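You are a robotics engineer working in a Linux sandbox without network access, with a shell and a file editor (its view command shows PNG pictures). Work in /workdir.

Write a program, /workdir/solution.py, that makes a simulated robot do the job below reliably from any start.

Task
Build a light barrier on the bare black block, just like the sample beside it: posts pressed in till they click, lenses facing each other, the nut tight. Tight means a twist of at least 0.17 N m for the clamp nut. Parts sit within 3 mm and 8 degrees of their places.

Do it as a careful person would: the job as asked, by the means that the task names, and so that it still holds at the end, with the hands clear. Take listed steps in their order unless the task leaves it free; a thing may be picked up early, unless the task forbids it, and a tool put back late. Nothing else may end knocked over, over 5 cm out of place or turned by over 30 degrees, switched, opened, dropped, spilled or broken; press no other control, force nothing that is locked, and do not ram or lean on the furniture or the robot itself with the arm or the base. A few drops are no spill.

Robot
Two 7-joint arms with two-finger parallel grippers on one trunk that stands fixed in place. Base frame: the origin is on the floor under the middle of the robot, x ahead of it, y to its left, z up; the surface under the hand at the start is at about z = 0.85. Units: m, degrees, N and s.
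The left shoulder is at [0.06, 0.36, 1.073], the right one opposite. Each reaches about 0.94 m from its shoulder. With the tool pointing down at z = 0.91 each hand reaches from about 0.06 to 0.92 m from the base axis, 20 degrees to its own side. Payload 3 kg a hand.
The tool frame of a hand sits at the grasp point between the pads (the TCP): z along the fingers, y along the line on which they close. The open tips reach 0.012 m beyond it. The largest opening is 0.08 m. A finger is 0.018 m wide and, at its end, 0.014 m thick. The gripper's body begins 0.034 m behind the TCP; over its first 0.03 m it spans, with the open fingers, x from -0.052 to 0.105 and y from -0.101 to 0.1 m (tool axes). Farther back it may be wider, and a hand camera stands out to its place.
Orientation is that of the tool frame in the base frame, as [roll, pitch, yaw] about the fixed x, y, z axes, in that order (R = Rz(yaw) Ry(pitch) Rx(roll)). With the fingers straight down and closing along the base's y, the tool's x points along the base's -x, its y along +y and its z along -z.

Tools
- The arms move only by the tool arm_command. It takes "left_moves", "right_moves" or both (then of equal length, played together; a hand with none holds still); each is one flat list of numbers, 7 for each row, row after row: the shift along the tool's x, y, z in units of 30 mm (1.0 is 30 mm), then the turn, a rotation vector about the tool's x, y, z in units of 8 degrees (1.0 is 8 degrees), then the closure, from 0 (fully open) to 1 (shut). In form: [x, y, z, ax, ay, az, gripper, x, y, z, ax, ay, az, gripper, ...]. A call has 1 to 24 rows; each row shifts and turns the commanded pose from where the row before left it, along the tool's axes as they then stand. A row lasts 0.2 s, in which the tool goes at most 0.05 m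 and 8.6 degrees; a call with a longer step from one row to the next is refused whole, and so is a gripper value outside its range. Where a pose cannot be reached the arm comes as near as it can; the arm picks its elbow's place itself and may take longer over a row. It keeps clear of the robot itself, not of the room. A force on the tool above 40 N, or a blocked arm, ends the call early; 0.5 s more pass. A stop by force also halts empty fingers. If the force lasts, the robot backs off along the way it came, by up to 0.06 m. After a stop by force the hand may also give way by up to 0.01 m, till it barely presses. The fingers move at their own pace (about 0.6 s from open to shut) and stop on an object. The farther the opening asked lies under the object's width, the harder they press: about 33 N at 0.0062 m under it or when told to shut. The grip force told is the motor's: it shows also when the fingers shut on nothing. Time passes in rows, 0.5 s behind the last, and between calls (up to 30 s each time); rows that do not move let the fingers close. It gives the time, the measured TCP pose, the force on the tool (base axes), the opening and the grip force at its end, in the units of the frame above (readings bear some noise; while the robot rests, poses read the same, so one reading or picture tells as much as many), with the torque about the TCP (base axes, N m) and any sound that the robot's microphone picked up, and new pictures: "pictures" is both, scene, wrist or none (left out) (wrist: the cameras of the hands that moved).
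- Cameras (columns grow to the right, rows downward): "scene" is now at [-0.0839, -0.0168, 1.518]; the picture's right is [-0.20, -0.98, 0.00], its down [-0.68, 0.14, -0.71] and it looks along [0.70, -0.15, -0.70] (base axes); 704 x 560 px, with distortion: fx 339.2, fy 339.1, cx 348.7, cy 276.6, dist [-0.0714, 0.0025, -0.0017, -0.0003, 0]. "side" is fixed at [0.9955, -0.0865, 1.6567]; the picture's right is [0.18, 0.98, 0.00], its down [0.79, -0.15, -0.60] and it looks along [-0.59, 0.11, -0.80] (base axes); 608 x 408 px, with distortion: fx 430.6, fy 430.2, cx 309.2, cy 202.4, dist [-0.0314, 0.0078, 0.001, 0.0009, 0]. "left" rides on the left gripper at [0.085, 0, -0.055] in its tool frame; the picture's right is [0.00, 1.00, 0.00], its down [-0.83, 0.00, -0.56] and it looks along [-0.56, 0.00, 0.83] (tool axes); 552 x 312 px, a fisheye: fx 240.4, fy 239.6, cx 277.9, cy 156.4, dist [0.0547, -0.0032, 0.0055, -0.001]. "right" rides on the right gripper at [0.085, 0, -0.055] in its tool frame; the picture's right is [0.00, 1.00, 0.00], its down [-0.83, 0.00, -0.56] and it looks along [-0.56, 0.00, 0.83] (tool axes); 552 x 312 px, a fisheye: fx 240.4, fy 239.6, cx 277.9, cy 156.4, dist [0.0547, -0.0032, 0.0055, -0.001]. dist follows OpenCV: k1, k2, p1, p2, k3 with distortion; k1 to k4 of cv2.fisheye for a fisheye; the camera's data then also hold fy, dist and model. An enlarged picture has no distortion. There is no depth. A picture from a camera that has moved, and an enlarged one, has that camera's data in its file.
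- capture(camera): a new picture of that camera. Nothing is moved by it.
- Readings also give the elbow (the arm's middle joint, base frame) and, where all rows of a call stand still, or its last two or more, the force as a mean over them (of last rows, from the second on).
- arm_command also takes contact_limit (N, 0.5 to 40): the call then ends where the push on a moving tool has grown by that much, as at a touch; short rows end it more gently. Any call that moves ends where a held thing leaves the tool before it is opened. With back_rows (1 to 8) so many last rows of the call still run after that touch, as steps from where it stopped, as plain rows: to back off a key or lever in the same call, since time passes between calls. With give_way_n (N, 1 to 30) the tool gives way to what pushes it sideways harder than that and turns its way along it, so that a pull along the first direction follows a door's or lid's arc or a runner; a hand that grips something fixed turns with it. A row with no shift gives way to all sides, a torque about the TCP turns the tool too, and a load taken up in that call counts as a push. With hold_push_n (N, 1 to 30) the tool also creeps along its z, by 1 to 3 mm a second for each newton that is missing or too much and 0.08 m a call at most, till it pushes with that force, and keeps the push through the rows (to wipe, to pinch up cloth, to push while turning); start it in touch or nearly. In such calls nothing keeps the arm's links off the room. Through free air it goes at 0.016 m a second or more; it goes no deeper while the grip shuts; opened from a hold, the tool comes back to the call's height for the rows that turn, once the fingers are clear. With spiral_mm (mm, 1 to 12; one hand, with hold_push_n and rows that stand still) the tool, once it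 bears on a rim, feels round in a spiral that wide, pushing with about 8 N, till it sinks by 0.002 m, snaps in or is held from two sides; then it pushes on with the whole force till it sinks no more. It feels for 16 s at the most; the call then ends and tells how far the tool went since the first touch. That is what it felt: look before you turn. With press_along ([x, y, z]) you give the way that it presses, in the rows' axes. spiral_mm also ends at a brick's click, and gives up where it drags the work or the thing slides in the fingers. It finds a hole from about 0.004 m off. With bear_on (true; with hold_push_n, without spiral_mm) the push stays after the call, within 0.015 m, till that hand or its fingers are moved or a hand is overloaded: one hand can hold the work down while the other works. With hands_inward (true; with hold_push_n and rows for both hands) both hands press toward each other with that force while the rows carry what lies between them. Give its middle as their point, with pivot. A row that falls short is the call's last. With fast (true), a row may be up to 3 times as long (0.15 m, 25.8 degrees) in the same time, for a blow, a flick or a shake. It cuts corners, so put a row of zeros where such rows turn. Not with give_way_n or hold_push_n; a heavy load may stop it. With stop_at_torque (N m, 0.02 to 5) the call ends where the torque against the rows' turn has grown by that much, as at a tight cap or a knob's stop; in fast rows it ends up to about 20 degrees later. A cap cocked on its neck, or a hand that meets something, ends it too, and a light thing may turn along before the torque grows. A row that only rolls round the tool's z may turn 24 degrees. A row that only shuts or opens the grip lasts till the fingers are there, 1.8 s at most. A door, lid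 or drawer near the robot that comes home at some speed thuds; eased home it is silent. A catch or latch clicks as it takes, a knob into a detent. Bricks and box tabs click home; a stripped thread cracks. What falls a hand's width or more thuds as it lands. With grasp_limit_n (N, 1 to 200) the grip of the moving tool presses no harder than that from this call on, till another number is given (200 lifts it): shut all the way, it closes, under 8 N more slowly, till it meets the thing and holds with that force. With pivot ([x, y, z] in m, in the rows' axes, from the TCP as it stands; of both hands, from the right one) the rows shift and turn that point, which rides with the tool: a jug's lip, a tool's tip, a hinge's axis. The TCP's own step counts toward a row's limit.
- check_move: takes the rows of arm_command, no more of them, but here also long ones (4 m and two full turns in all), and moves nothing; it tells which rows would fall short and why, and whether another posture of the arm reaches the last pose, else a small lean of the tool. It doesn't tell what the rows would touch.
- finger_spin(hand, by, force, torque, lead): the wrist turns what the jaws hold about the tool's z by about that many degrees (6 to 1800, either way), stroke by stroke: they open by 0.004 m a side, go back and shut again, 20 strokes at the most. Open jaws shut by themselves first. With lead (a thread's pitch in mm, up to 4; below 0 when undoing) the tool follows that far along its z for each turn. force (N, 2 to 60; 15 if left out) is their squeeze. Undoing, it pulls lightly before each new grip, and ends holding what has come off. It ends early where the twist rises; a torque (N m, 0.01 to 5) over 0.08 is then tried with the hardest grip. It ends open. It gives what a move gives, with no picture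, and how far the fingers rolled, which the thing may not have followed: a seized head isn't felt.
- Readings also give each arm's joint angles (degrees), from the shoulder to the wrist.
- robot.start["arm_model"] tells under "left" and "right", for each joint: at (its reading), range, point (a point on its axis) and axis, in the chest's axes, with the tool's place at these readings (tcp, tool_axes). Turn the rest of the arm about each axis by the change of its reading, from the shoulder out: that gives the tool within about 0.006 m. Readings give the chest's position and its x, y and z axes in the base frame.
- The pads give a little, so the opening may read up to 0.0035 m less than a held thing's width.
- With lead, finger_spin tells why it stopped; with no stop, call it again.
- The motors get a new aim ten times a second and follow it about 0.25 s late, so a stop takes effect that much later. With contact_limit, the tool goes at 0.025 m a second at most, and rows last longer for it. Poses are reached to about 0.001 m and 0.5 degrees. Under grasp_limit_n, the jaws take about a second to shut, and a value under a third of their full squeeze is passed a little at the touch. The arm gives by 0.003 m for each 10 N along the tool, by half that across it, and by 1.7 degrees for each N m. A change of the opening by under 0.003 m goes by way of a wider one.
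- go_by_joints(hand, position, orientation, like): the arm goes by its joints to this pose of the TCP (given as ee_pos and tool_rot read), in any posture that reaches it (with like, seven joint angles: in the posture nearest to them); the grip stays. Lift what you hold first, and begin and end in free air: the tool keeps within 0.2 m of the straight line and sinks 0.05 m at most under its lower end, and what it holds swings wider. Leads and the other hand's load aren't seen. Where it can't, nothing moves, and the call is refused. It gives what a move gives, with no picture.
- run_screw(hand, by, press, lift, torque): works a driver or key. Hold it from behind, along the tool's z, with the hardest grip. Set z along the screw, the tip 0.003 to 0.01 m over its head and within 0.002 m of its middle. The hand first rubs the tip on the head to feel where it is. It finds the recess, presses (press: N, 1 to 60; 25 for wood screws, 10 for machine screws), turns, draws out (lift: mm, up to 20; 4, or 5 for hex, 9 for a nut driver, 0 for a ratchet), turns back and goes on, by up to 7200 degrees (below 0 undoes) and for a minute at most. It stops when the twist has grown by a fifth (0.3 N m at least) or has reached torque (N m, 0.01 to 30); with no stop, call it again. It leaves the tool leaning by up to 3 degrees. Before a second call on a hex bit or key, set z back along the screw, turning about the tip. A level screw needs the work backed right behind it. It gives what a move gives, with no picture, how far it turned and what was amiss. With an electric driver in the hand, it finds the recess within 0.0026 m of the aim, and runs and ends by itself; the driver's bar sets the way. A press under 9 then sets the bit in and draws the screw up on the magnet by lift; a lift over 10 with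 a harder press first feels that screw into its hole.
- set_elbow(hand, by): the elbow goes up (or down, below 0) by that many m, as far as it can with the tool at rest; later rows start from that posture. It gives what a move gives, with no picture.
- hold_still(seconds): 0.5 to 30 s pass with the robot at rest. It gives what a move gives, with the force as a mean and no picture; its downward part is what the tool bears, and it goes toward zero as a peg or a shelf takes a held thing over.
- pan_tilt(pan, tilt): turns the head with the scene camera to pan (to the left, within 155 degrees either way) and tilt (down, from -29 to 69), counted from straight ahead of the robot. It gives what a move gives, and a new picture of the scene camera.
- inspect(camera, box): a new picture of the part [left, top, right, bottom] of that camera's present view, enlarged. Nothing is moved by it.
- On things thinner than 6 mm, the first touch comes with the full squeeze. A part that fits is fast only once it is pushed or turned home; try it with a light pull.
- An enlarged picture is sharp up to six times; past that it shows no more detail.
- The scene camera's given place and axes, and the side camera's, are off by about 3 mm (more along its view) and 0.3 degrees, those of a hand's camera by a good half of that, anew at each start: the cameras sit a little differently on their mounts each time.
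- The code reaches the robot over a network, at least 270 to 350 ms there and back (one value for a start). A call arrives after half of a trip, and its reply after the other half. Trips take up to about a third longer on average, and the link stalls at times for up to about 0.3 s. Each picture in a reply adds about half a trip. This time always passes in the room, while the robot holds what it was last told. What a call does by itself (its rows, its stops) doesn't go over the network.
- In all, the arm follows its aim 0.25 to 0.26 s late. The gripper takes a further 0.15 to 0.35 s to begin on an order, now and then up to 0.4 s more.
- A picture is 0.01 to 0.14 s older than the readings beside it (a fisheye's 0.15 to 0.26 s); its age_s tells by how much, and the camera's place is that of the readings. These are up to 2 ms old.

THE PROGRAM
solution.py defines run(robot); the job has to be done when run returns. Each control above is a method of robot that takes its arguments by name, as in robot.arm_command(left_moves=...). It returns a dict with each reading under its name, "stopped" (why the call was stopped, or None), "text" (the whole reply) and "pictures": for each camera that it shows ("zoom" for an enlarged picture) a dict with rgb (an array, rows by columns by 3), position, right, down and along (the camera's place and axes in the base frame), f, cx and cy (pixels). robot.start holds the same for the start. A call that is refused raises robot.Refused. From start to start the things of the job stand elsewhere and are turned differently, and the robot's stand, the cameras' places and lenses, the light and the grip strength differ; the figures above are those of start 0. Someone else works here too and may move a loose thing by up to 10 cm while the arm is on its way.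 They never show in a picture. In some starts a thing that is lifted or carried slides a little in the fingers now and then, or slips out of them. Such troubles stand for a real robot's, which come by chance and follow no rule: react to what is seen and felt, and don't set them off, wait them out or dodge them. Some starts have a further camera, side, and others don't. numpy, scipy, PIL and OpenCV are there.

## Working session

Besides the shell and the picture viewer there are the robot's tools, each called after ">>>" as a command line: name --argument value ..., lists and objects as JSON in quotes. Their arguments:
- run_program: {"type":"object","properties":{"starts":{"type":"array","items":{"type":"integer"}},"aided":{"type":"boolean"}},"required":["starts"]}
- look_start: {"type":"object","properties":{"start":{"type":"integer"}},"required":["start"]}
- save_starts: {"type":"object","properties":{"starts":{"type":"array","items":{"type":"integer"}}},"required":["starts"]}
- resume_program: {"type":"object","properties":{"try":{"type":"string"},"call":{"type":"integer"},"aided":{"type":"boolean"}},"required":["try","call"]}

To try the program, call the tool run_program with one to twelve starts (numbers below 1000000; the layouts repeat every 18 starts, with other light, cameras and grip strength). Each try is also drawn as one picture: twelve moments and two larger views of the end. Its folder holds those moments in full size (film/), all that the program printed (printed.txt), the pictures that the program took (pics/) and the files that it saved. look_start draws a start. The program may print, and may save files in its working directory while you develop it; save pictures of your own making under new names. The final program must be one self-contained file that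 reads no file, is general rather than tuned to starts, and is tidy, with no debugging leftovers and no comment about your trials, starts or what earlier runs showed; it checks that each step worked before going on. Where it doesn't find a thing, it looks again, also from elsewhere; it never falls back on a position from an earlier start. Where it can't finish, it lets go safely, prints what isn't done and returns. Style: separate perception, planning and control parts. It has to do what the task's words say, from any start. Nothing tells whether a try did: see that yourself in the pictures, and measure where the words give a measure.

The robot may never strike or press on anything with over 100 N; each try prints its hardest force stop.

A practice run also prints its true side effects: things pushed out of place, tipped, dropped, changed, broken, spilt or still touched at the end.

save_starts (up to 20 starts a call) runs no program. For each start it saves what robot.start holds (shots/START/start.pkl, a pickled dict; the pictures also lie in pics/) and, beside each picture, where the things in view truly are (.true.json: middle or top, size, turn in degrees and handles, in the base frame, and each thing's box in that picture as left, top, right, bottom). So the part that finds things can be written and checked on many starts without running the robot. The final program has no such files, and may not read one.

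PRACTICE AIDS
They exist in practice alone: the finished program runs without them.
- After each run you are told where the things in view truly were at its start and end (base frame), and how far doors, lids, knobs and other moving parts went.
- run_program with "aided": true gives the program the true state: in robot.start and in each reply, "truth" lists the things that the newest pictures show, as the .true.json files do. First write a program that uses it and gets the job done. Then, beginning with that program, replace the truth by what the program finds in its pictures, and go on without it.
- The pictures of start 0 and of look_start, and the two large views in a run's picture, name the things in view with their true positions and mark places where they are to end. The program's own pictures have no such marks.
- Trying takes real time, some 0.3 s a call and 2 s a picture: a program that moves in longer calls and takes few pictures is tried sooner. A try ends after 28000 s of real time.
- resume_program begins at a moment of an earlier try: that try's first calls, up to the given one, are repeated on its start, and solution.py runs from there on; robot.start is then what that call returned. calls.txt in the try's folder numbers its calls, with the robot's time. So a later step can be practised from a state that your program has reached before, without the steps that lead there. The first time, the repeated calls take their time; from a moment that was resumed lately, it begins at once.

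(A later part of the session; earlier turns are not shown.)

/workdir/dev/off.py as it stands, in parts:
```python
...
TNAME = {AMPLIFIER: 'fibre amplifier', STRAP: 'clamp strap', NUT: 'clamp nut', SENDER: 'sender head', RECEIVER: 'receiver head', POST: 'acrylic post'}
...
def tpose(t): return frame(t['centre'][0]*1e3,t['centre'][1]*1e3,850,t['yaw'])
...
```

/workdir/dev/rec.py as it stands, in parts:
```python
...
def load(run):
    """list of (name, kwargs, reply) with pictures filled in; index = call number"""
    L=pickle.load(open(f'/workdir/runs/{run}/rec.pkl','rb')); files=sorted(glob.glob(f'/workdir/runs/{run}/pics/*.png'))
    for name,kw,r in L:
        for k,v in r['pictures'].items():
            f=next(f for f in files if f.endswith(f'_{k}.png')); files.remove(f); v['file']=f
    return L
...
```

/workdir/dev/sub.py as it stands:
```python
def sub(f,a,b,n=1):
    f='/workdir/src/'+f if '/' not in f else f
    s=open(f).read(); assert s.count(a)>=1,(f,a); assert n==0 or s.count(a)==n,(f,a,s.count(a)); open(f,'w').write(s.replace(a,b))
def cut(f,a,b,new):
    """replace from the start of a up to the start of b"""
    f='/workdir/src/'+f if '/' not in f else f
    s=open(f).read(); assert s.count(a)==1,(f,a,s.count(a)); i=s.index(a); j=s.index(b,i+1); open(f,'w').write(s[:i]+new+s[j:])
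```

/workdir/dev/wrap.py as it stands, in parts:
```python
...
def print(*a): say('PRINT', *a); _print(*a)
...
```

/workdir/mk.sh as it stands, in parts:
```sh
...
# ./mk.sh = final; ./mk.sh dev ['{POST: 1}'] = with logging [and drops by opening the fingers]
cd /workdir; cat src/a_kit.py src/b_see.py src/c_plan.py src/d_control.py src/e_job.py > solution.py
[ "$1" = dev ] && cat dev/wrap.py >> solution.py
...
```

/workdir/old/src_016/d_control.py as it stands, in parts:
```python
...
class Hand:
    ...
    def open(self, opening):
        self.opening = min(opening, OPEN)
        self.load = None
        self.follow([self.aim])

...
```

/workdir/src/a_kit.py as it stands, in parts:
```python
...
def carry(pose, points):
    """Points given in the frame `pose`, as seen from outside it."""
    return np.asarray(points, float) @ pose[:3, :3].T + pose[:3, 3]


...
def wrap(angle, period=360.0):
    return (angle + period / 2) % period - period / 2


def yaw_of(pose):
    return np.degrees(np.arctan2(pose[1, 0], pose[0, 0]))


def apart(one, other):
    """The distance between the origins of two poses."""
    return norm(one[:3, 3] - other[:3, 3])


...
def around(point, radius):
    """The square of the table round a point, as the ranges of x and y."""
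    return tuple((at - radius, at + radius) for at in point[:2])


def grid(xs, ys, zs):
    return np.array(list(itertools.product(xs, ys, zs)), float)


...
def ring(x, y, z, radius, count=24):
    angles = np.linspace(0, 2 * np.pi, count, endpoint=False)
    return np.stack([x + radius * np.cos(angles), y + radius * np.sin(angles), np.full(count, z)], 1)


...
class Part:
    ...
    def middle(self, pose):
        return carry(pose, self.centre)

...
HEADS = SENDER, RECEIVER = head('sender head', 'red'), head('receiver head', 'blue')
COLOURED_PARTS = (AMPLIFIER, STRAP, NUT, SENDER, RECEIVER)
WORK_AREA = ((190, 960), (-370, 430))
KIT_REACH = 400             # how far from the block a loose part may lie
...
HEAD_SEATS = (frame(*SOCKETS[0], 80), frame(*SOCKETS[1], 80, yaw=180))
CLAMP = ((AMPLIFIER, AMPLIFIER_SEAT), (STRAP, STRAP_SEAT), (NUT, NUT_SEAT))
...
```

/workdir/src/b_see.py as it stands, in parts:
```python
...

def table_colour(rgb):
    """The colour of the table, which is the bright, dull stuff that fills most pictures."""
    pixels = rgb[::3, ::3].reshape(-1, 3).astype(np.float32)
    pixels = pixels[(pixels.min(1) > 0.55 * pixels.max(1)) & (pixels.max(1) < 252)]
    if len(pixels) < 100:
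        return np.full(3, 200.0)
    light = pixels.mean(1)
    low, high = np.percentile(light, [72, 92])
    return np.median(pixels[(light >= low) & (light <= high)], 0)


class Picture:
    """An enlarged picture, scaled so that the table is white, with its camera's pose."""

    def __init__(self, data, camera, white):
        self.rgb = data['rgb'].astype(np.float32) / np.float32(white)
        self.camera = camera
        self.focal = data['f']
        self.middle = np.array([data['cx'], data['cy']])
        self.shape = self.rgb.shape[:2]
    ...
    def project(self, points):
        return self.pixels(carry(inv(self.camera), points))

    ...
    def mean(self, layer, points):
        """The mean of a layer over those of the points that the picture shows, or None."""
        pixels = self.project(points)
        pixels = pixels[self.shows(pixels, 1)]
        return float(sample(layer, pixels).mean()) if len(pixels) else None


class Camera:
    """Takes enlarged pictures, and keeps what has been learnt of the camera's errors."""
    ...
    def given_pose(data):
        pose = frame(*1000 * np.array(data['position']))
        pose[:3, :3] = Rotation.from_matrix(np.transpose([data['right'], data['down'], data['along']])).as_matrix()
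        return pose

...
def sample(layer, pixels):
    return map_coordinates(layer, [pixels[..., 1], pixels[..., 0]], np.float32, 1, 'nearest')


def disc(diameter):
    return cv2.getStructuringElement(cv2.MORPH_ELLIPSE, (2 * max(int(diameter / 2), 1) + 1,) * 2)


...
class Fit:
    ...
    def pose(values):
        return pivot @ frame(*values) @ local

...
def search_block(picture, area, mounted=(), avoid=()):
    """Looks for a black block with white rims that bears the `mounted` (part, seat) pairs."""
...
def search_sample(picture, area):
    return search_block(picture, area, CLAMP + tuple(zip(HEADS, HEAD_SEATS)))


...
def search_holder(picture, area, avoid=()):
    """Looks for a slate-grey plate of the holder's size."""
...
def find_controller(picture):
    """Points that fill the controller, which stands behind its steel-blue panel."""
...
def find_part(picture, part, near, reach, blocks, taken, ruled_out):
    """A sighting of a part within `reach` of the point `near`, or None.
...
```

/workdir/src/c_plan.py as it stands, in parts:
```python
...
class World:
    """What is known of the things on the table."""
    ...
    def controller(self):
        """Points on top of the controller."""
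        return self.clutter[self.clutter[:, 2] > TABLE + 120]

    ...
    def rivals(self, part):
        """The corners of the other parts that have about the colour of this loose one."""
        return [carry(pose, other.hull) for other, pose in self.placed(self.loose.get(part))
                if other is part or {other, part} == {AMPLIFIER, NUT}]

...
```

View /workdir/pics/a.png

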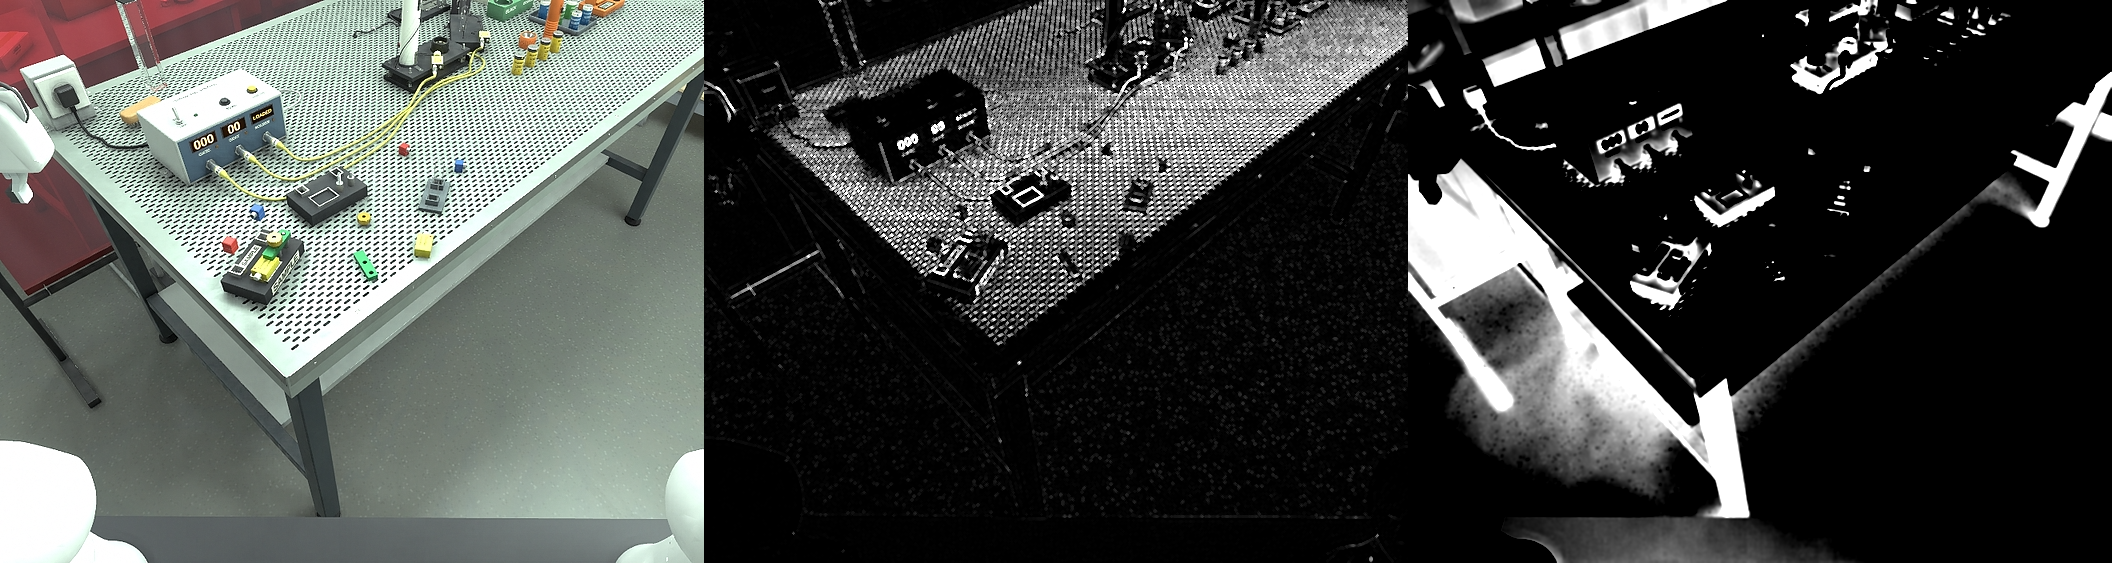

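>>> save_starts --starts '[100,101,102,103,104,105,106,107,108,109,110,111,112,113,114,115,116,117,118,119]'

```text
shots/100: start.pkl, pics/000_scene.true.json, pics/000_right.true.json, pics/000_left.true.json, pics/000_side.true.json
shots/101: start.pkl, pics/000_scene.true.json, pics/000_right.true.json, pics/000_left.true.json, pics/000_side.true.json
shots/102: start.pkl, pics/000_scene.true.json, pics/000_right.true.json, pics/000_left.true.json, pics/000_side.true.json
shots/103: start.pkl, pics/000_scene.true.json, pics/000_right.true.json, pics/000_left.true.json, pics/000_side.true.json
shots/104: start.pkl, pics/000_scene.true.json, pics/000_right.true.json, pics/000_left.true.json, pics/000_side.true.json
shots/105: start.pkl, pics/000_scene.true.json, pics/000_right.true.json, pics/000_left.true.json, pics/000_side.true.json
shots/106: start.pkl, pics/000_scene.true.json, pics/000_right.true.json, pics/000_left.true.json, pics/000_side.true.json
shots/107: start.pkl, pics/000_scene.true.json, pics/000_right.true.json, pics/000_left.true.json, pics/000_side.true.json
shots/108: start.pkl, pics/000_scene.true.json, pics/000_right.true.json, pics/000_left.true.json, pics/000_side.true.json
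shots/109: start.pkl, pics/000_scene.true.json, pics/000_right.true.json, pics/000_left.true.json, pics/000_side.true.json
shots/110: start.pkl, pics/000_scene.true.json, pics/000_right.true.json, pics/000_left.true.json, pics/000_side.true.json
shots/111: start.pkl, pics/000_scene.true.json, pics/000_right.true.json, pics/000_left.true.json, pics/000_side.true.json
shots/112: start.pkl, pics/000_scene.true.json, pics/000_right.true.json, pics/000_left.true.json, pics/000_side.true.json
shots/113: start.pkl, pics/000_scene.true.json, pics/000_right.true.json, pics/000_left.true.json, pics/000_side.true.json
shots/114: start.pkl, pics/000_scene.true.json, pics/000_right.true.json, pics/000_left.true.json, pics/000_side.true.json
shots/115: start.pkl, pics/000_scene.true.json, pics/000_right.true.json, pics/000_left.true.json, pics/000_side.true.json
shots/116: start.pkl, pics/000_scene.true.json, pics/000_right.true.json, pics/000_left.true.json, pics/000_side.true.json
shots/117: start.pkl, pics/000_scene.true.json, pics/000_right.true.json, pics/000_left.true.json, pics/000_side.true.json
shots/118: start.pkl, pics/000_scene.true.json, pics/000_right.true.json, pics/000_left.true.json, pics/000_side.true.json
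shots/119: start.pkl, pics/000_scene.true.json, pics/000_right.true.json, pics/000_left.true.json, pics/000_side.true.json
```

```bash
cd /workdir; ls shots | tr '\n' ' '; ls shots/100 shots/100/pics
```

```text
0 1 10 100 101 102 103 104 105 106 107 108 109 11 110 111 112 113 114 115 116 117 118 119 12 13 14 15 16 17 2 3 4 5 6 7 8 9 shots/100:
pics
start.pkl

shots/100/pics:
000_left.json
000_left.png
000_left.true.json
000_right.json
000_right.png
000_right.true.json
000_scene.json
000_scene.png
000_scene.true.json
000_side.json
000_side.png
000_side.true.json
```

>>> save_starts --starts '[120,121,122,123,124,125,126,127,128,129,130,131,132,133,134,135,136,137,138,139]'

```text
shots/120: start.pkl, pics/000_scene.true.json, pics/000_right.true.json, pics/000_left.true.json, pics/000_side.true.json
shots/121: start.pkl, pics/000_scene.true.json, pics/000_right.true.json, pics/000_left.true.json, pics/000_side.true.json
shots/122: start.pkl, pics/000_scene.true.json, pics/000_right.true.json, pics/000_left.true.json, pics/000_side.true.json
shots/123: start.pkl, pics/000_scene.true.json, pics/000_right.true.json, pics/000_left.true.json, pics/000_side.true.json
shots/124: start.pkl, pics/000_scene.true.json, pics/000_right.true.json, pics/000_left.true.json, pics/000_side.true.json
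shots/125: start.pkl, pics/000_scene.true.json, pics/000_right.true.json, pics/000_left.true.json, pics/000_side.true.json
shots/126: start.pkl, pics/000_scene.true.json, pics/000_right.true.json, pics/000_left.true.json, pics/000_side.true.json
shots/127: start.pkl, pics/000_scene.true.json, pics/000_right.true.json, pics/000_left.true.json, pics/000_side.true.json
shots/128: start.pkl, pics/000_scene.true.json, pics/000_right.true.json, pics/000_left.true.json, pics/000_side.true.json
shots/129: start.pkl, pics/000_scene.true.json, pics/000_right.true.json, pics/000_left.true.json, pics/000_side.true.json
shots/130: start.pkl, pics/000_scene.true.json, pics/000_right.true.json, pics/000_left.true.json, pics/000_side.true.json
shots/131: start.pkl, pics/000_scene.true.json, pics/000_right.true.json, pics/000_left.true.json, pics/000_side.true.json
shots/132: start.pkl, pics/000_scene.true.json, pics/000_right.true.json, pics/000_left.true.json, pics/000_side.true.json
shots/133: start.pkl, pics/000_scene.true.json, pics/000_right.true.json, pics/000_left.true.json, pics/000_side.true.json
shots/134: start.pkl, pics/000_scene.true.json, pics/000_right.true.json, pics/000_left.true.json, pics/000_side.true.json
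shots/135: start.pkl, pics/000_scene.true.json, pics/000_right.true.json, pics/000_left.true.json, pics/000_side.true.json
shots/136: start.pkl, pics/000_scene.true.json, pics/000_right.true.json, pics/000_left.true.json, pics/000_side.true.json
shots/137: start.pkl, pics/000_scene.true.json, pics/000_right.true.json, pics/000_left.true.json, pics/000_side.true.json
shots/138: start.pkl, pics/000_scene.true.json, pics/000_right.true.json, pics/000_left.true.json, pics/000_side.true.json
shots/139: start.pkl, pics/000_scene.true.json, pics/000_right.true.json, pics/000_left.true.json, pics/000_side.true.json
```

>>> save_starts --starts '[140,141,142,143,144,145,146,147,148,149,150,151,152,153,154,155,156,157,158,159]'

```text
shots/140: start.pkl, pics/000_scene.true.json, pics/000_right.true.json, pics/000_left.true.json, pics/000_side.true.json
shots/141: start.pkl, pics/000_scene.true.json, pics/000_right.true.json, pics/000_left.true.json, pics/000_side.true.json
shots/142: start.pkl, pics/000_scene.true.json, pics/000_right.true.json, pics/000_left.true.json, pics/000_side.true.json
shots/143: start.pkl, pics/000_scene.true.json, pics/000_right.true.json, pics/000_left.true.json, pics/000_side.true.json
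shots/144: start.pkl, pics/000_scene.true.json, pics/000_right.true.json, pics/000_left.true.json, pics/000_side.true.json
shots/145: start.pkl, pics/000_scene.true.json, pics/000_right.true.json, pics/000_left.true.json, pics/000_side.true.json
shots/146: start.pkl, pics/000_scene.true.json, pics/000_right.true.json, pics/000_left.true.json, pics/000_side.true.json
shots/147: start.pkl, pics/000_scene.true.json, pics/000_right.true.json, pics/000_left.true.json, pics/000_side.true.json
shots/148: start.pkl, pics/000_scene.true.json, pics/000_right.true.json, pics/000_left.true.json, pics/000_side.true.json
shots/149: start.pkl, pics/000_scene.true.json, pics/000_right.true.json, pics/000_left.true.json, pics/000_side.true.json
shots/150: start.pkl, pics/000_scene.true.json, pics/000_right.true.json, pics/000_left.true.json, pics/000_side.true.json
shots/151: start.pkl, pics/000_scene.true.json, pics/000_right.true.json, pics/000_left.true.json, pics/000_side.true.json
shots/152: start.pkl, pics/000_scene.true.json, pics/000_right.true.json, pics/000_left.true.json, pics/000_side.true.json
shots/153: start.pkl, pics/000_scene.true.json, pics/000_right.true.json, pics/000_left.true.json, pics/000_side.true.json
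shots/154: start.pkl, pics/000_scene.true.json, pics/000_right.true.json, pics/000_left.true.json, pics/000_side.true.json
shots/155: start.pkl, pics/000_scene.true.json, pics/000_right.true.json, pics/000_left.true.json, pics/000_side.true.json
shots/156: start.pkl, pics/000_scene.true.json, pics/000_right.true.json, pics/000_left.true.json, pics/000_side.true.json
shots/157: start.pkl, pics/000_scene.true.json, pics/000_right.true.json, pics/000_left.true.json, pics/000_side.true.json
shots/158: start.pkl, pics/000_scene.true.json, pics/000_right.true.json, pics/000_left.true.json, pics/000_side.true.json
shots/159: start.pkl, pics/000_scene.true.json, pics/000_right.true.json, pics/000_left.true.json, pics/000_side.true.json
```

>>> save_starts --starts '[160,161,162,163,164,165,166,167,168,169,170,171,172,173,174,175,176,177,178,179]'

```text
shots/160: start.pkl, pics/000_scene.true.json, pics/000_right.true.json, pics/000_left.true.json, pics/000_side.true.json
shots/161: start.pkl, pics/000_scene.true.json, pics/000_right.true.json, pics/000_left.true.json, pics/000_side.true.json
shots/162: start.pkl, pics/000_scene.true.json, pics/000_right.true.json, pics/000_left.true.json, pics/000_side.true.json
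shots/163: start.pkl, pics/000_scene.true.json, pics/000_right.true.json, pics/000_left.true.json, pics/000_side.true.json
shots/164: start.pkl, pics/000_scene.true.json, pics/000_right.true.json, pics/000_left.true.json, pics/000_side.true.json
shots/165: start.pkl, pics/000_scene.true.json, pics/000_right.true.json, pics/000_left.true.json, pics/000_side.true.json
shots/166: start.pkl, pics/000_scene.true.json, pics/000_right.true.json, pics/000_left.true.json, pics/000_side.true.json
shots/167: start.pkl, pics/000_scene.true.json, pics/000_right.true.json, pics/000_left.true.json, pics/000_side.true.json
shots/168: start.pkl, pics/000_scene.true.json, pics/000_right.true.json, pics/000_left.true.json, pics/000_side.true.json
shots/169: start.pkl, pics/000_scene.true.json, pics/000_right.true.json, pics/000_left.true.json, pics/000_side.true.json
shots/170: start.pkl, pics/000_scene.true.json, pics/000_right.true.json, pics/000_left.true.json, pics/000_side.true.json
shots/171: start.pkl, pics/000_scene.true.json, pics/000_right.true.json, pics/000_left.true.json, pics/000_side.true.json
shots/172: start.pkl, pics/000_scene.true.json, pics/000_right.true.json, pics/000_left.true.json, pics/000_side.true.json
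shots/173: start.pkl, pics/000_scene.true.json, pics/000_right.true.json, pics/000_left.true.json, pics/000_side.true.json
shots/174: start.pkl, pics/000_scene.true.json, pics/000_right.true.json, pics/000_left.true.json, pics/000_side.true.json
shots/175: start.pkl, pics/000_scene.true.json, pics/000_right.true.json, pics/000_left.true.json, pics/000_side.true.json
shots/176: start.pkl, pics/000_scene.true.json, pics/000_right.true.json, pics/000_left.true.json, pics/000_side.true.json
shots/177: start.pkl, pics/000_scene.true.json, pics/000_right.true.json, pics/000_left.true.json, pics/000_side.true.json
shots/178: start.pkl, pics/000_scene.true.json, pics/000_right.true.json, pics/000_left.true.json, pics/000_side.true.json
shots/179: start.pkl, pics/000_scene.true.json, pics/000_right.true.json, pics/000_left.true.json, pics/000_side.true.json
```

```bash
cd /workdir; python3 - <<'E'
import cv2,glob,numpy as np,os
ss=[s for s in range(100,180)]
print('no side:',[s for s in ss if not os.path.exists(f'shots/{s}/pics/000_side.png')])
ims=[]
for s in ss:
    im=cv2.imread(f'shots/{s}/pics/000_scene.png'); im=cv2.resize(im,(176,140),interpolation=cv2.INTER_AREA); cv2.putText(im,str(s),(3,12),0,0.4,(0,255,255),1); ims.append(im)
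cv2.imwrite('pics/a.png',np.vstack([np.hstack(ims[i:i+10]) for i in range(0,80,10)]))
E
```

```text
no side: []
```

View /workdir/pics/a.png

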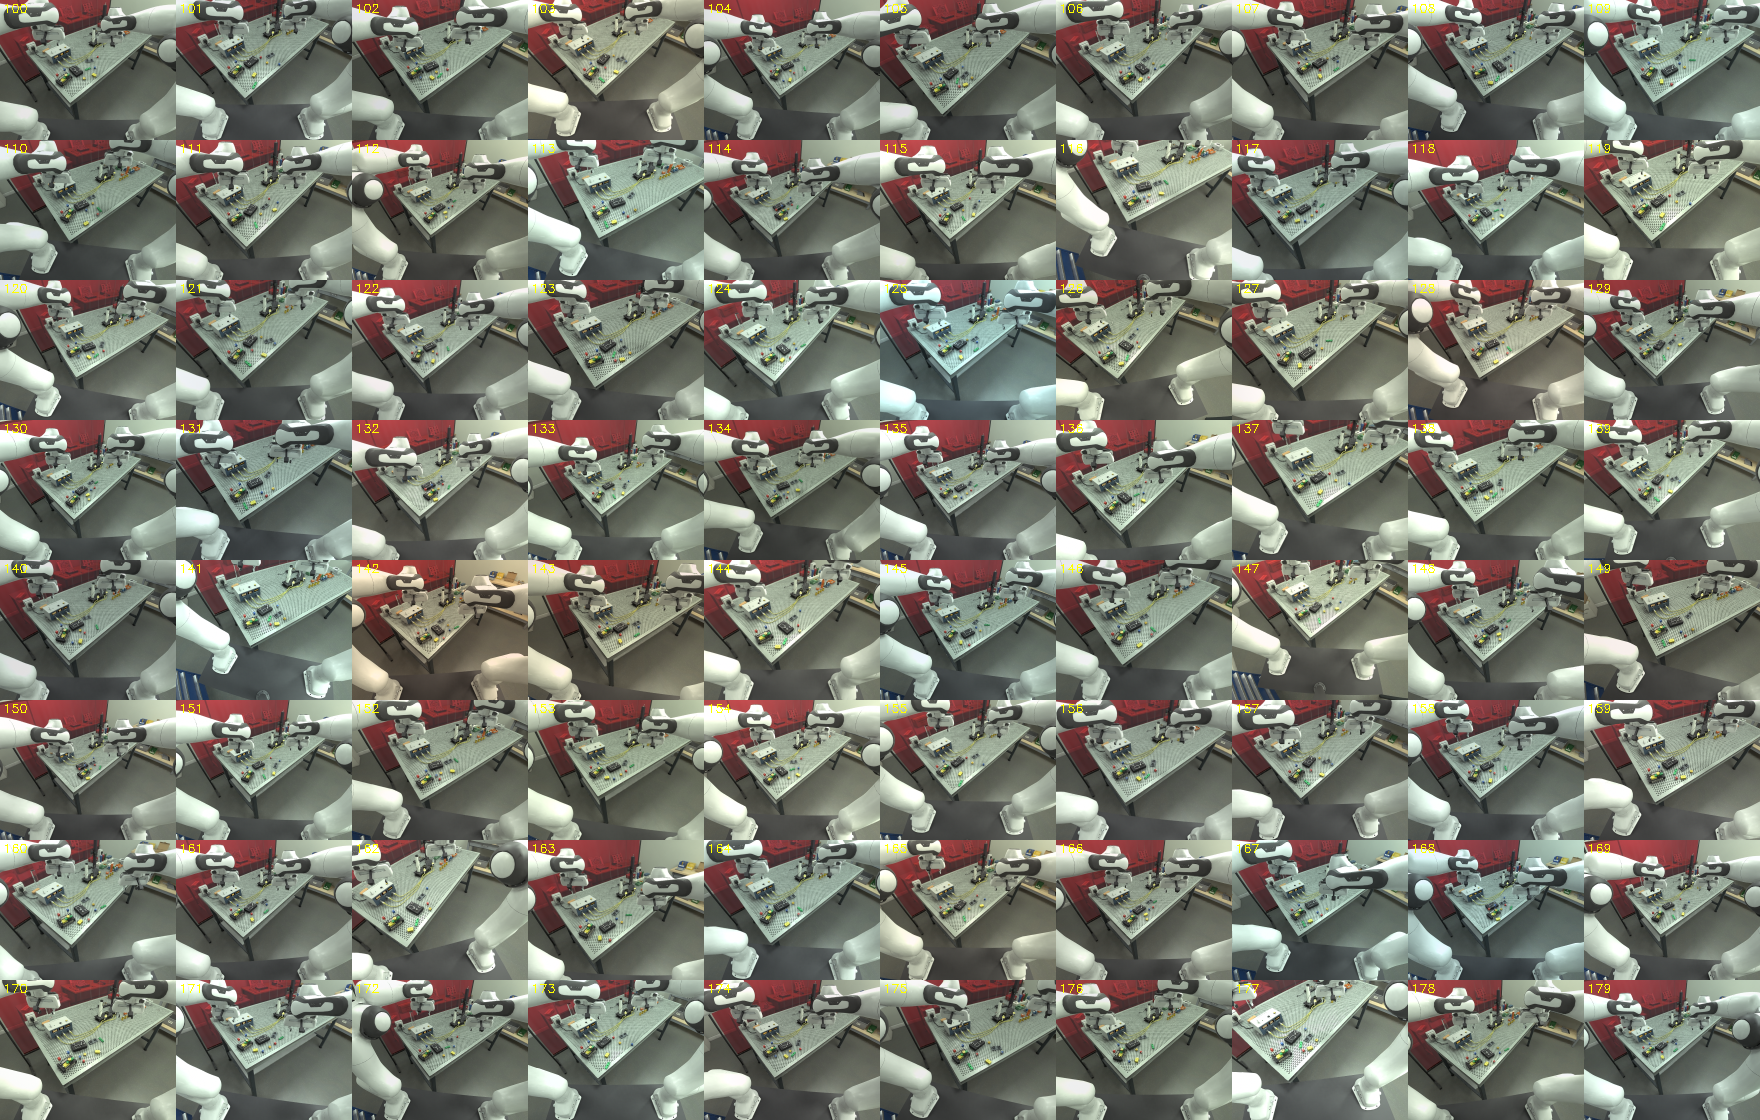

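```bash
cd /workdir; cat > dev/ovs.py <<'E'
"""overview data set: ovs() yields (name, data, truth) for real overview zooms and for start pictures"""
import glob,json,cv2,re,os,pickle,numpy as np
def loadpic(f):
    d=json.load(open(f+'.json')); d['rgb']=cv2.imread(f+'.png')[...,::-1].copy(); return d
def truth_of(start):
    T={}
    for c in ('scene','side','left','right'):
        j=json.load(open(f'/workdir/shots/{start%18}/pics/000_{c}.true.json'))
        for t in (j if isinstance(j,list) else j.get('things',[])):
            if 'centre' in t: T.setdefault(t['name'],t)
    return T
def real():
    seen=set()
    for r in sorted(glob.glob('/workdir/runs/0[23]*_start*'),reverse=True):
        s=int(r.split('start')[1]); 
        if s in seen: continue
        fs=sorted(glob.glob(r+'/pics/*_zoom.png'))
        if not fs: continue
        d=loadpic(fs[0][:-4])
        if d['position'][2]>1.4 and d['rgb'].shape[1]>600: seen.add(s); yield s,d
def starts(cam='scene',ss=range(100,180)):
    for s in ss:
        d=loadpic(f'/workdir/shots/{s}/pics/000_{cam}')
        K=np.array([[d['f'],0,d['cx']],[0,d.get('fy',d['f']),d['cy']],[0,0,1]]); z=1.55
        K2=np.array([[d['f']*z,0,d['cx']*z],[0,d['f']*z,d['cy']*z],[0,0,1]]); size=(int(d['rgb'].shape[1]*z),int(d['rgb'].shape[0]*z))
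        m=cv2.initUndistortRectifyMap(K,np.array(d['dist']),None,K2,size,cv2.CV_32FC1)
        d['rgb']=cv2.remap(d['rgb'],*m,cv2.INTER_CUBIC); d['f']*=z; d['cx']*=z; d['cy']*=z
        yield s,d
E
head -c 600 shots/100/pics/000_scene.true.json; echo; cat > dev/t_white.py <<'E'
from off import *
from ovs import *
for s,d in sorted(real(),key=lambda x:x[0]):
    T=truth_of(s); p=Picture(d,Camera.given_pose(d),np.ones(3))
    b=tpose(T['barrier block'])
    pts=carry(b,np.concatenate([ring(0,0,0,r,60) for r in (100,110,120,130)])); px=p.project(pts).astype(int)
    web=cv2.morphologyEx(d['rgb'],cv2.MORPH_CLOSE,disc(5))
    v=web[px[:,1],px[:,0]]
    top=p.project(carry(b,grid([-20,0,20],[20],[28]))).astype(int); k=d['rgb'][top[:,1],top[:,0]].mean()
    w=table_colour(d['rgb'])
    sc=search_block(Picture(d,p.camera,w),around(b[:3,3],15))[1]
    print(s,w,np.median(v,0),f'black {k:.0f} {k/w.mean():.2f} {k/np.median(v):.2f} score {sc:.2f}')
E
cd dev; python3 t_white.py
```

```text
{"time_s": 0.0, "things": [{"name": "barrier block", "centre": [0.573, 0.123, 0.884], "size": [0.13, 0.08, 0.068], "yaw": -137.0, "tilt": 0, "foot_top_z": [0.85, 0.918], "box": [274, 259, 333, 309]}, {"name": "sender head", "centre": [0.805, -0.103, 0.86], "size": [0.023, 0.016, 0.02], "yaw": 84.0, "tilt": 0, "foot_top_z": [0.85, 0.87], "box": [385, 224, 394, 232]}, {"name": "receiver head", "centre": [0.623, -0.068, 0.86], "size": [0.023, 0.016, 0.02], "yaw": -100.0, "tilt": 0, "foot_top_z": [0.85, 0.87], "box": [375, 266, 385, 277]}, {"name": "fibre amplifier", "centre": [0.519, -0.058, 0.85
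0 [201. 218. 191.] [238.  252.  228.5] black 79 0.39 0.33 score 0.78
1 [191. 201. 177.] [230. 242. 216.] black 83 0.44 0.36 score 0.66
2 [194. 211. 192.] [238.5 255.  231.5] black 84 0.42 0.35 score 0.86
3 [188. 203. 182.] [208.  223.  196.5] black 80 0.42 0.39 score 0.81
4 [180. 195. 174.] [233. 250. 223.] black 87 0.48 0.37 score 0.68
5 [201. 218. 195.] [241. 255. 234.] black 88 0.43 0.36 score 0.77
6 [177. 193. 172.] [223.  238.5 197. ] black 89 0.50 0.40 score 0.68
7 [176. 187. 166.] [248. 255. 236.] black 92 0.52 0.37 score 0.68
8 [176. 193. 176.] [196. 213. 195.] black 78 0.43 0.39 score 0.68
9 [149. 191. 189.] [195. 243. 239.] black 89 0.50 0.42 score 0.69
10 [187. 202. 182.] [215.5 230.  206.5] black 81 0.43 0.38 score 0.66
11 [186. 207. 189.] [219.5 242.  223. ] black 82 0.42 0.37 score 0.91
12 [202. 210. 184.] [222.  230.  199.5] black 95 0.48 0.44 score 0.60
13 [181. 205. 189.] [204.5 229.5 212. ] black 81 0.42 0.38 score 0.67
14 [191. 205. 183.] [225.  240.  209.5] black 84 0.43 0.37 score 0.55
15 [185. 202. 183.] [198.5 218.  192. ] black 80 0.42 0.39 score 0.67
16 [178. 204. 189.] [199.  226.  209.5] black 81 0.42 0.39 score 0.67
17 [190. 198. 174.] [213. 223. 194.] black 81 0.43 0.39 score 0.68
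18 [197. 214. 193.] [240. 255. 238.] black 87 0.43 0.36 score 0.69
19 [191.  204.5 180. ] [255. 255. 244.] black 89 0.46 0.35 score 0.77
20 [155. 169. 151.] [174. 188. 166.] black 61 0.39 0.35 score 0.75
21 [178. 197. 183.] [191.5 212.  191. ] black 125 0.67 0.64 score 0.77
22 [173. 198. 181.] [204. 231. 212.] black 87 0.47 0.41 score 0.61
23 [202. 219. 196.] [229. 243. 221.] black 87 0.43 0.38 score 0.66
24 [179. 199. 182.] [199.  218.  190.5] black 85 0.45 0.42 score 0.59
25 [155. 172. 160.] [252. 255. 255.] black 106 0.65 0.41 score 0.44
26 [186. 206. 186.] [207.5 228.  207. ] black 84 0.44 0.39 score 0.67
27 [183. 199. 180.] [219. 235. 212.] black 84 0.45 0.38 score 0.82
28 [194. 211. 192.] [227.5 244.  220.5] black 81 0.41 0.36 score 0.72
29 [189. 209. 192.] [212.5 232.  213. ] black 88 0.45 0.41 score 0.84
```

```bash
cd /workdir/dev; cat > t_exp.py <<'E'
from off import *
from ovs import *
for s in (25,19,20,21,28):
    r=f'/workdir/runs/025_start{s}/pics/'
    fs=sorted(glob.glob(r+'*_scene.png'))
    a=loadpic(fs[1][:-4]); b=loadpic(sorted(glob.glob(r+'*_zoom.png'))[0][:-4])
    pa,pb=(Picture(d,Camera.given_pose(d),np.ones(3)) for d in (a,b))
    out=[]
    for pt in ((400,-250,850),(600,-300,850),(750,-30,850),(300,300,850)):
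        out.append([int(sample(cv2.blur(p.rgb.mean(2),(15,15)),p.project(np.array([pt],float)))[0]) for p in (pa,pb)])
    print(s,out)
for s in (25,20,22):
  print(s,[int(table_colour(loadpic(f[:-4])['rgb']).mean()) for f in sorted(glob.glob(f'/workdir/runs/025_start{s}/pics/*_zoom.png'))[:60]])
E
python3 t_exp.py
```

```text
25 [[98, 117], [88, 106], [176, 196], [67, 80]]
19 [[88, 102], [75, 89], [151, 176], [59, 67]]
20 [[61, 68], [77, 85], [120, 137], [116, 124]]
21 [[79, 88], [120, 136], [137, 158], [51, 58]]
28 [[78, 93], [68, 79], [90, 110], [52, 63]]
25 [162, 162, 203, 218, 218, 193, 207, 193, 173, 181, 178, 168, 173, 174, 164, 164, 203, 215, 219, 216, 205, 185, 175, 188, 167, 190, 173, 174, 164, 164, 201, 212, 217, 207, 200, 183, 178, 176, 181, 178, 166, 180, 164, 164, 203, 218, 213, 210, 207, 201, 172, 183, 167, 169, 168, 183, 163, 164, 202, 216]
20 [158, 158, 193, 181, 183, 200, 202, 188, 208, 202, 194, 213, 194, 189, 203, 197, 174, 175, 157, 204, 211, 208, 191, 197, 199, 197, 177, 183, 201, 200, 210, 176, 191, 216, 187, 186, 173, 193, 193, 203, 205, 202, 195, 208, 202, 212, 204, 199, 213, 205, 207, 190, 213, 213, 190, 191, 208, 207, 197, 206]
22 [184, 184, 201, 173, 191, 186, 202, 151, 182, 198, 189, 188, 194, 182, 182, 150, 147, 172, 186, 166, 185, 190, 198, 192, 170, 168, 156, 187, 213, 190, 202, 209, 207, 184, 187, 196, 186, 179, 190, 177, 165, 167, 183, 196, 178, 189, 188, 197, 208, 195, 200, 203, 192, 182, 193, 207, 194, 204, 183, 177]
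```

```bash
cd /workdir/dev; cat > t_white2.py <<'E'
from off import *
from ovs import *
old=table_colour
def new(rgb,q=70):
    light = rgb.mean(2, dtype=np.float32)
    by_holes = cv2.erode(light, disc(9)) < 0.72 * light
    pixels = rgb[by_holes & (rgb.min(2) > 0.55 * rgb.max(2))].astype(np.float32)
    clear = pixels[pixels.max(1) < 252]
    if len(clear) < 100:
        return np.full(3, 200.0)
    cast = np.median(clear / clear.mean(1, keepdims=True), 0)
    return cast * np.percentile((pixels / cast).max(1), q), by_holes.mean()
rows=[]
for s,d in sorted(real(),key=lambda x:x[0]):
    T=truth_of(s); p=Picture(d,Camera.given_pose(d),np.ones(3))
    b=tpose(T['barrier block'])
    top=p.project(carry(b,grid([-20,0,20],[20],[28]))).astype(int); k=np.median(d['rgb'][top[:,1],top[:,0]].mean(1))
    w=old(d['rgb']); n,f=new(d['rgb'])
    print(s,w,n.round(),f'{f:.2f} black {k/w.mean():.2f} {k/n.mean():.2f}')
for s in (18,19,20,21,22,23,24,25,26):
    R=[]
    for f in sorted(glob.glob(f'/workdir/runs/025_start{s}/pics/*_zoom.png'))[2:40]:
        d=loadpic(f[:-4])
        if d['f']<800: R.append(new(d['rgb'])[0]/old(d['rgb']))
    print(s,len(R),np.percentile(R,[10,50,90],axis=0).round(2).tolist())
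E
python3 t_white2.py
```

```text
0 [201. 218. 191.] [202. 219. 192.] 0.46 black 0.39 0.39
1 [191. 201. 177.] [198. 209. 185.] 0.36 black 0.45 0.43
2 [194. 211. 192.] [202. 220. 201.] 0.48 black 0.41 0.39
3 [188. 203. 182.] [196. 211. 190.] 0.38 black 0.41 0.39
4 [180. 195. 174.] [208. 226. 203.] 0.41 black 0.50 0.43
5 [201. 218. 195.] [206. 224. 201.] 0.46 black 0.42 0.41
6 [177. 193. 172.] [203. 222. 201.] 0.35 black 0.50 0.43
7 [176. 187. 166.] [216. 230. 207.] 0.39 black 0.54 0.44
8 [176. 193. 176.] [177. 195. 179.] 0.38 black 0.44 0.43
9 [149. 191. 189.] [174. 224. 224.] 0.35 black 0.51 0.44
10 [187. 202. 182.] [195. 211. 191.] 0.37 black 0.45 0.43
11 [186. 207. 189.] [193. 215. 197.] 0.46 black 0.42 0.40
12 [202. 210. 184.] [207. 215. 190.] 0.35 black 0.45 0.44
13 [181. 205. 189.] [190. 215. 199.] 0.39 black 0.43 0.41
14 [191. 205. 183.] [211. 227. 204.] 0.34 black 0.49 0.44
15 [185. 202. 183.] [191. 209. 190.] 0.40 black 0.42 0.41
16 [178. 204. 189.] [182. 209. 195.] 0.36 black 0.43 0.42
17 [190. 198. 174.] [196. 204. 180.] 0.33 black 0.44 0.42
18 [197. 214. 193.] [211. 230. 208.] 0.40 black 0.43 0.40
19 [191.  204.5 180. ] [217. 232. 205.] 0.44 black 0.47 0.41
20 [155. 169. 151.] [154. 168. 150.] 0.44 black 0.39 0.39
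21 [178. 197. 183.] [180. 200. 187.] 0.37 black 0.44 0.43
22 [173. 198. 181.] [191. 218. 202.] 0.33 black 0.48 0.43
23 [202. 219. 196.] [204. 222. 199.] 0.39 black 0.43 0.43
24 [179. 199. 182.] [187. 209. 192.] 0.31 black 0.45 0.43
25 [155. 172. 160.] [230. 256. 240.] 0.39 black 0.66 0.44
26 [186. 206. 186.] [189. 210. 190.] 0.38 black 0.44 0.43
27 [183. 199. 180.] [188. 205. 187.] 0.39 black 0.45 0.44
28 [194. 211. 192.] [198. 214. 197.] 0.43 black 0.43 0.42
29 [189. 209. 192.] [189. 209. 193.] 0.43 black 0.41 0.41
18 35 [[0.94, 0.93, 0.94], [1.01, 1.0, 1.0], [1.05, 1.05, 1.05]]
19 35 [[0.91, 0.9, 0.9], [0.98, 0.97, 0.97], [1.05, 1.05, 1.05]]
20 35 [[0.97, 0.96, 0.97], [1.05, 1.04, 1.05], [1.32, 1.31, 1.3]]
21 35 [[0.88, 0.88, 0.88], [0.93, 0.93, 0.94], [0.98, 0.98, 0.99]]
22 36 [[0.91, 0.9, 0.91], [0.98, 0.98, 0.99], [1.04, 1.02, 1.04]]
23 35 [[0.91, 0.9, 0.91], [0.96, 0.95, 0.96], [1.03, 1.02, 1.03]]
24 37 [[0.9, 0.89, 0.9], [0.98, 0.97, 0.98], [1.09, 1.08, 1.09]]
25 38 [[0.91, 0.9, 0.91], [1.05, 1.04, 1.05], [1.33, 1.33, 1.34]]
26 38 [[0.93, 0.93, 0.93], [0.98, 0.97, 0.98], [1.02, 1.02, 1.02]]
```

```bash
cd /workdir/dev; PYTHONPATH=.:$PYTHONPATH python3 - <<'E'
from sub import *
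cut('b_see.py','def table_colour(rgb):','class Picture:','''def table_colour(rgb):
    """The colour of the table, which is the bright, dull stuff beside the dark perforations."""
    light = rgb.mean(2, dtype=np.float32)
    beside_holes = cv2.erode(light, disc(11)) < 0.72 * light
    pixels = np.float32(rgb[beside_holes & (rgb.min(2) > 0.55 * rgb.max(2))])
    unclipped = pixels[pixels.max(1) < 252]
    if len(unclipped) < 100:
        return np.full(3, 200.0)
    cast = np.median(unclipped / unclipped.mean(1, keepdims=True), 0)
    return cast * np.percentile((pixels / cast).max(1), 70)


''')
E
cat > t_over.py <<'E'
from off import *
from ovs import *
import sys
which=sys.argv[1]
data=sorted(real(),key=lambda x:x[0]) if which=='real' else starts('scene',range(int(sys.argv[2]),int(sys.argv[3])))
for s,d in data:
    T=truth_of(s); p=Picture(d,Camera.given_pose(d),table_colour(d['rgb']))
    b,h,sm=(tpose(T[n]) for n in ('barrier block','post holder','sample barrier'))
    out=f'{s:3d}'; flag=''
    S,ss=search_sample(p,WORK_AREA); B,bs=search_block(p,WORK_AREA,[],[S]); H,hs=search_holder(p,WORK_AREA,[S,B])
    fs=search_block(p,WORK_AREA,CLAMP + tuple(zip(HEADS, HEAD_SEATS)),[sm])[1]; fb=search_block(p,WORK_AREA,[],[sm,b])[1]; FH,fh=search_holder(p,WORK_AREA,[sm,b,h])
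    for n,P,sc,t,f,per in (('S',S,ss,sm,fs,360),('B',B,bs,b,fb,360),('H',H,hs,h,fh,180)):
        e=apart(P,t); a=wrap(yaw_of(P)-yaw_of(t),per); out+=f' | {n} {sc:.2f}/{f:.2f} e{e:3.0f} a{a:4.0f}'
        if e>20 or abs(a)>20: flag+=n
    w=World(B,S,H); w.clutter=find_controller(p); miss=''
    for part in COLOURED_PARTS:
        sg=find_part(p,part,B[:3,3],KIT_REACH,(B,S),w.rivals(part),w.controller())
        if sg: w.loose[part]=sg.pose
        t=np.array(T[TNAME[part]]['centre'])*1e3
        if not sg: miss+=f' no-{part.colour}'
        elif norm((part.middle(sg.pose)-t)[:2])>20: miss+=f' WRONG-{part.colour}{sg.pose[:2,3].round()}'
    print(out,f'ctl{len(w.controller())}',f'fh@{FH[:2,3]}' if fh>0.5 else '',flag,miss,flush=True)
E
timeout 570 python3 t_over.py real
```

```text
  0 | S 0.78/0.25 e  4 a  -2 | B 0.80/0.54 e  4 a   1 | H 0.71/0.64 e  1 a   0 ctl200 fh@[784. 221.]  
  1 | S 0.72/0.23 e  6 a  -3 | B 0.65/0.47 e  4 a   1 | H 0.74/0.64 e  6 a  -2 ctl218 fh@[796. 395.]  
  2 | S 0.79/0.26 e 11 a   1 | B 0.84/0.58 e 10 a   0 | H 0.75/0.64 e 10 a   0 ctl223 fh@[847. 320.]  
  3 | S 0.69/0.25 e  2 a   3 | B 0.80/0.47 e  0 a   1 | H 0.74/0.64 e  1 a   1 ctl207 fh@[793. 347.]  Traceback (most recent call last):
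  File "/workdir/dev/t_over.py", line 8, in <module>
    b,h,sm=(tpose(T[n]) for n in ('barrier block','post holder','sample barrier'))
    ^^^^^^
  File "/workdir/dev/t_over.py", line 8, in <genexpr>
    b,h,sm=(tpose(T[n]) for n in ('barrier block','post holder','sample barrier'))
                  ~^^^
KeyError: 'post holder'
```

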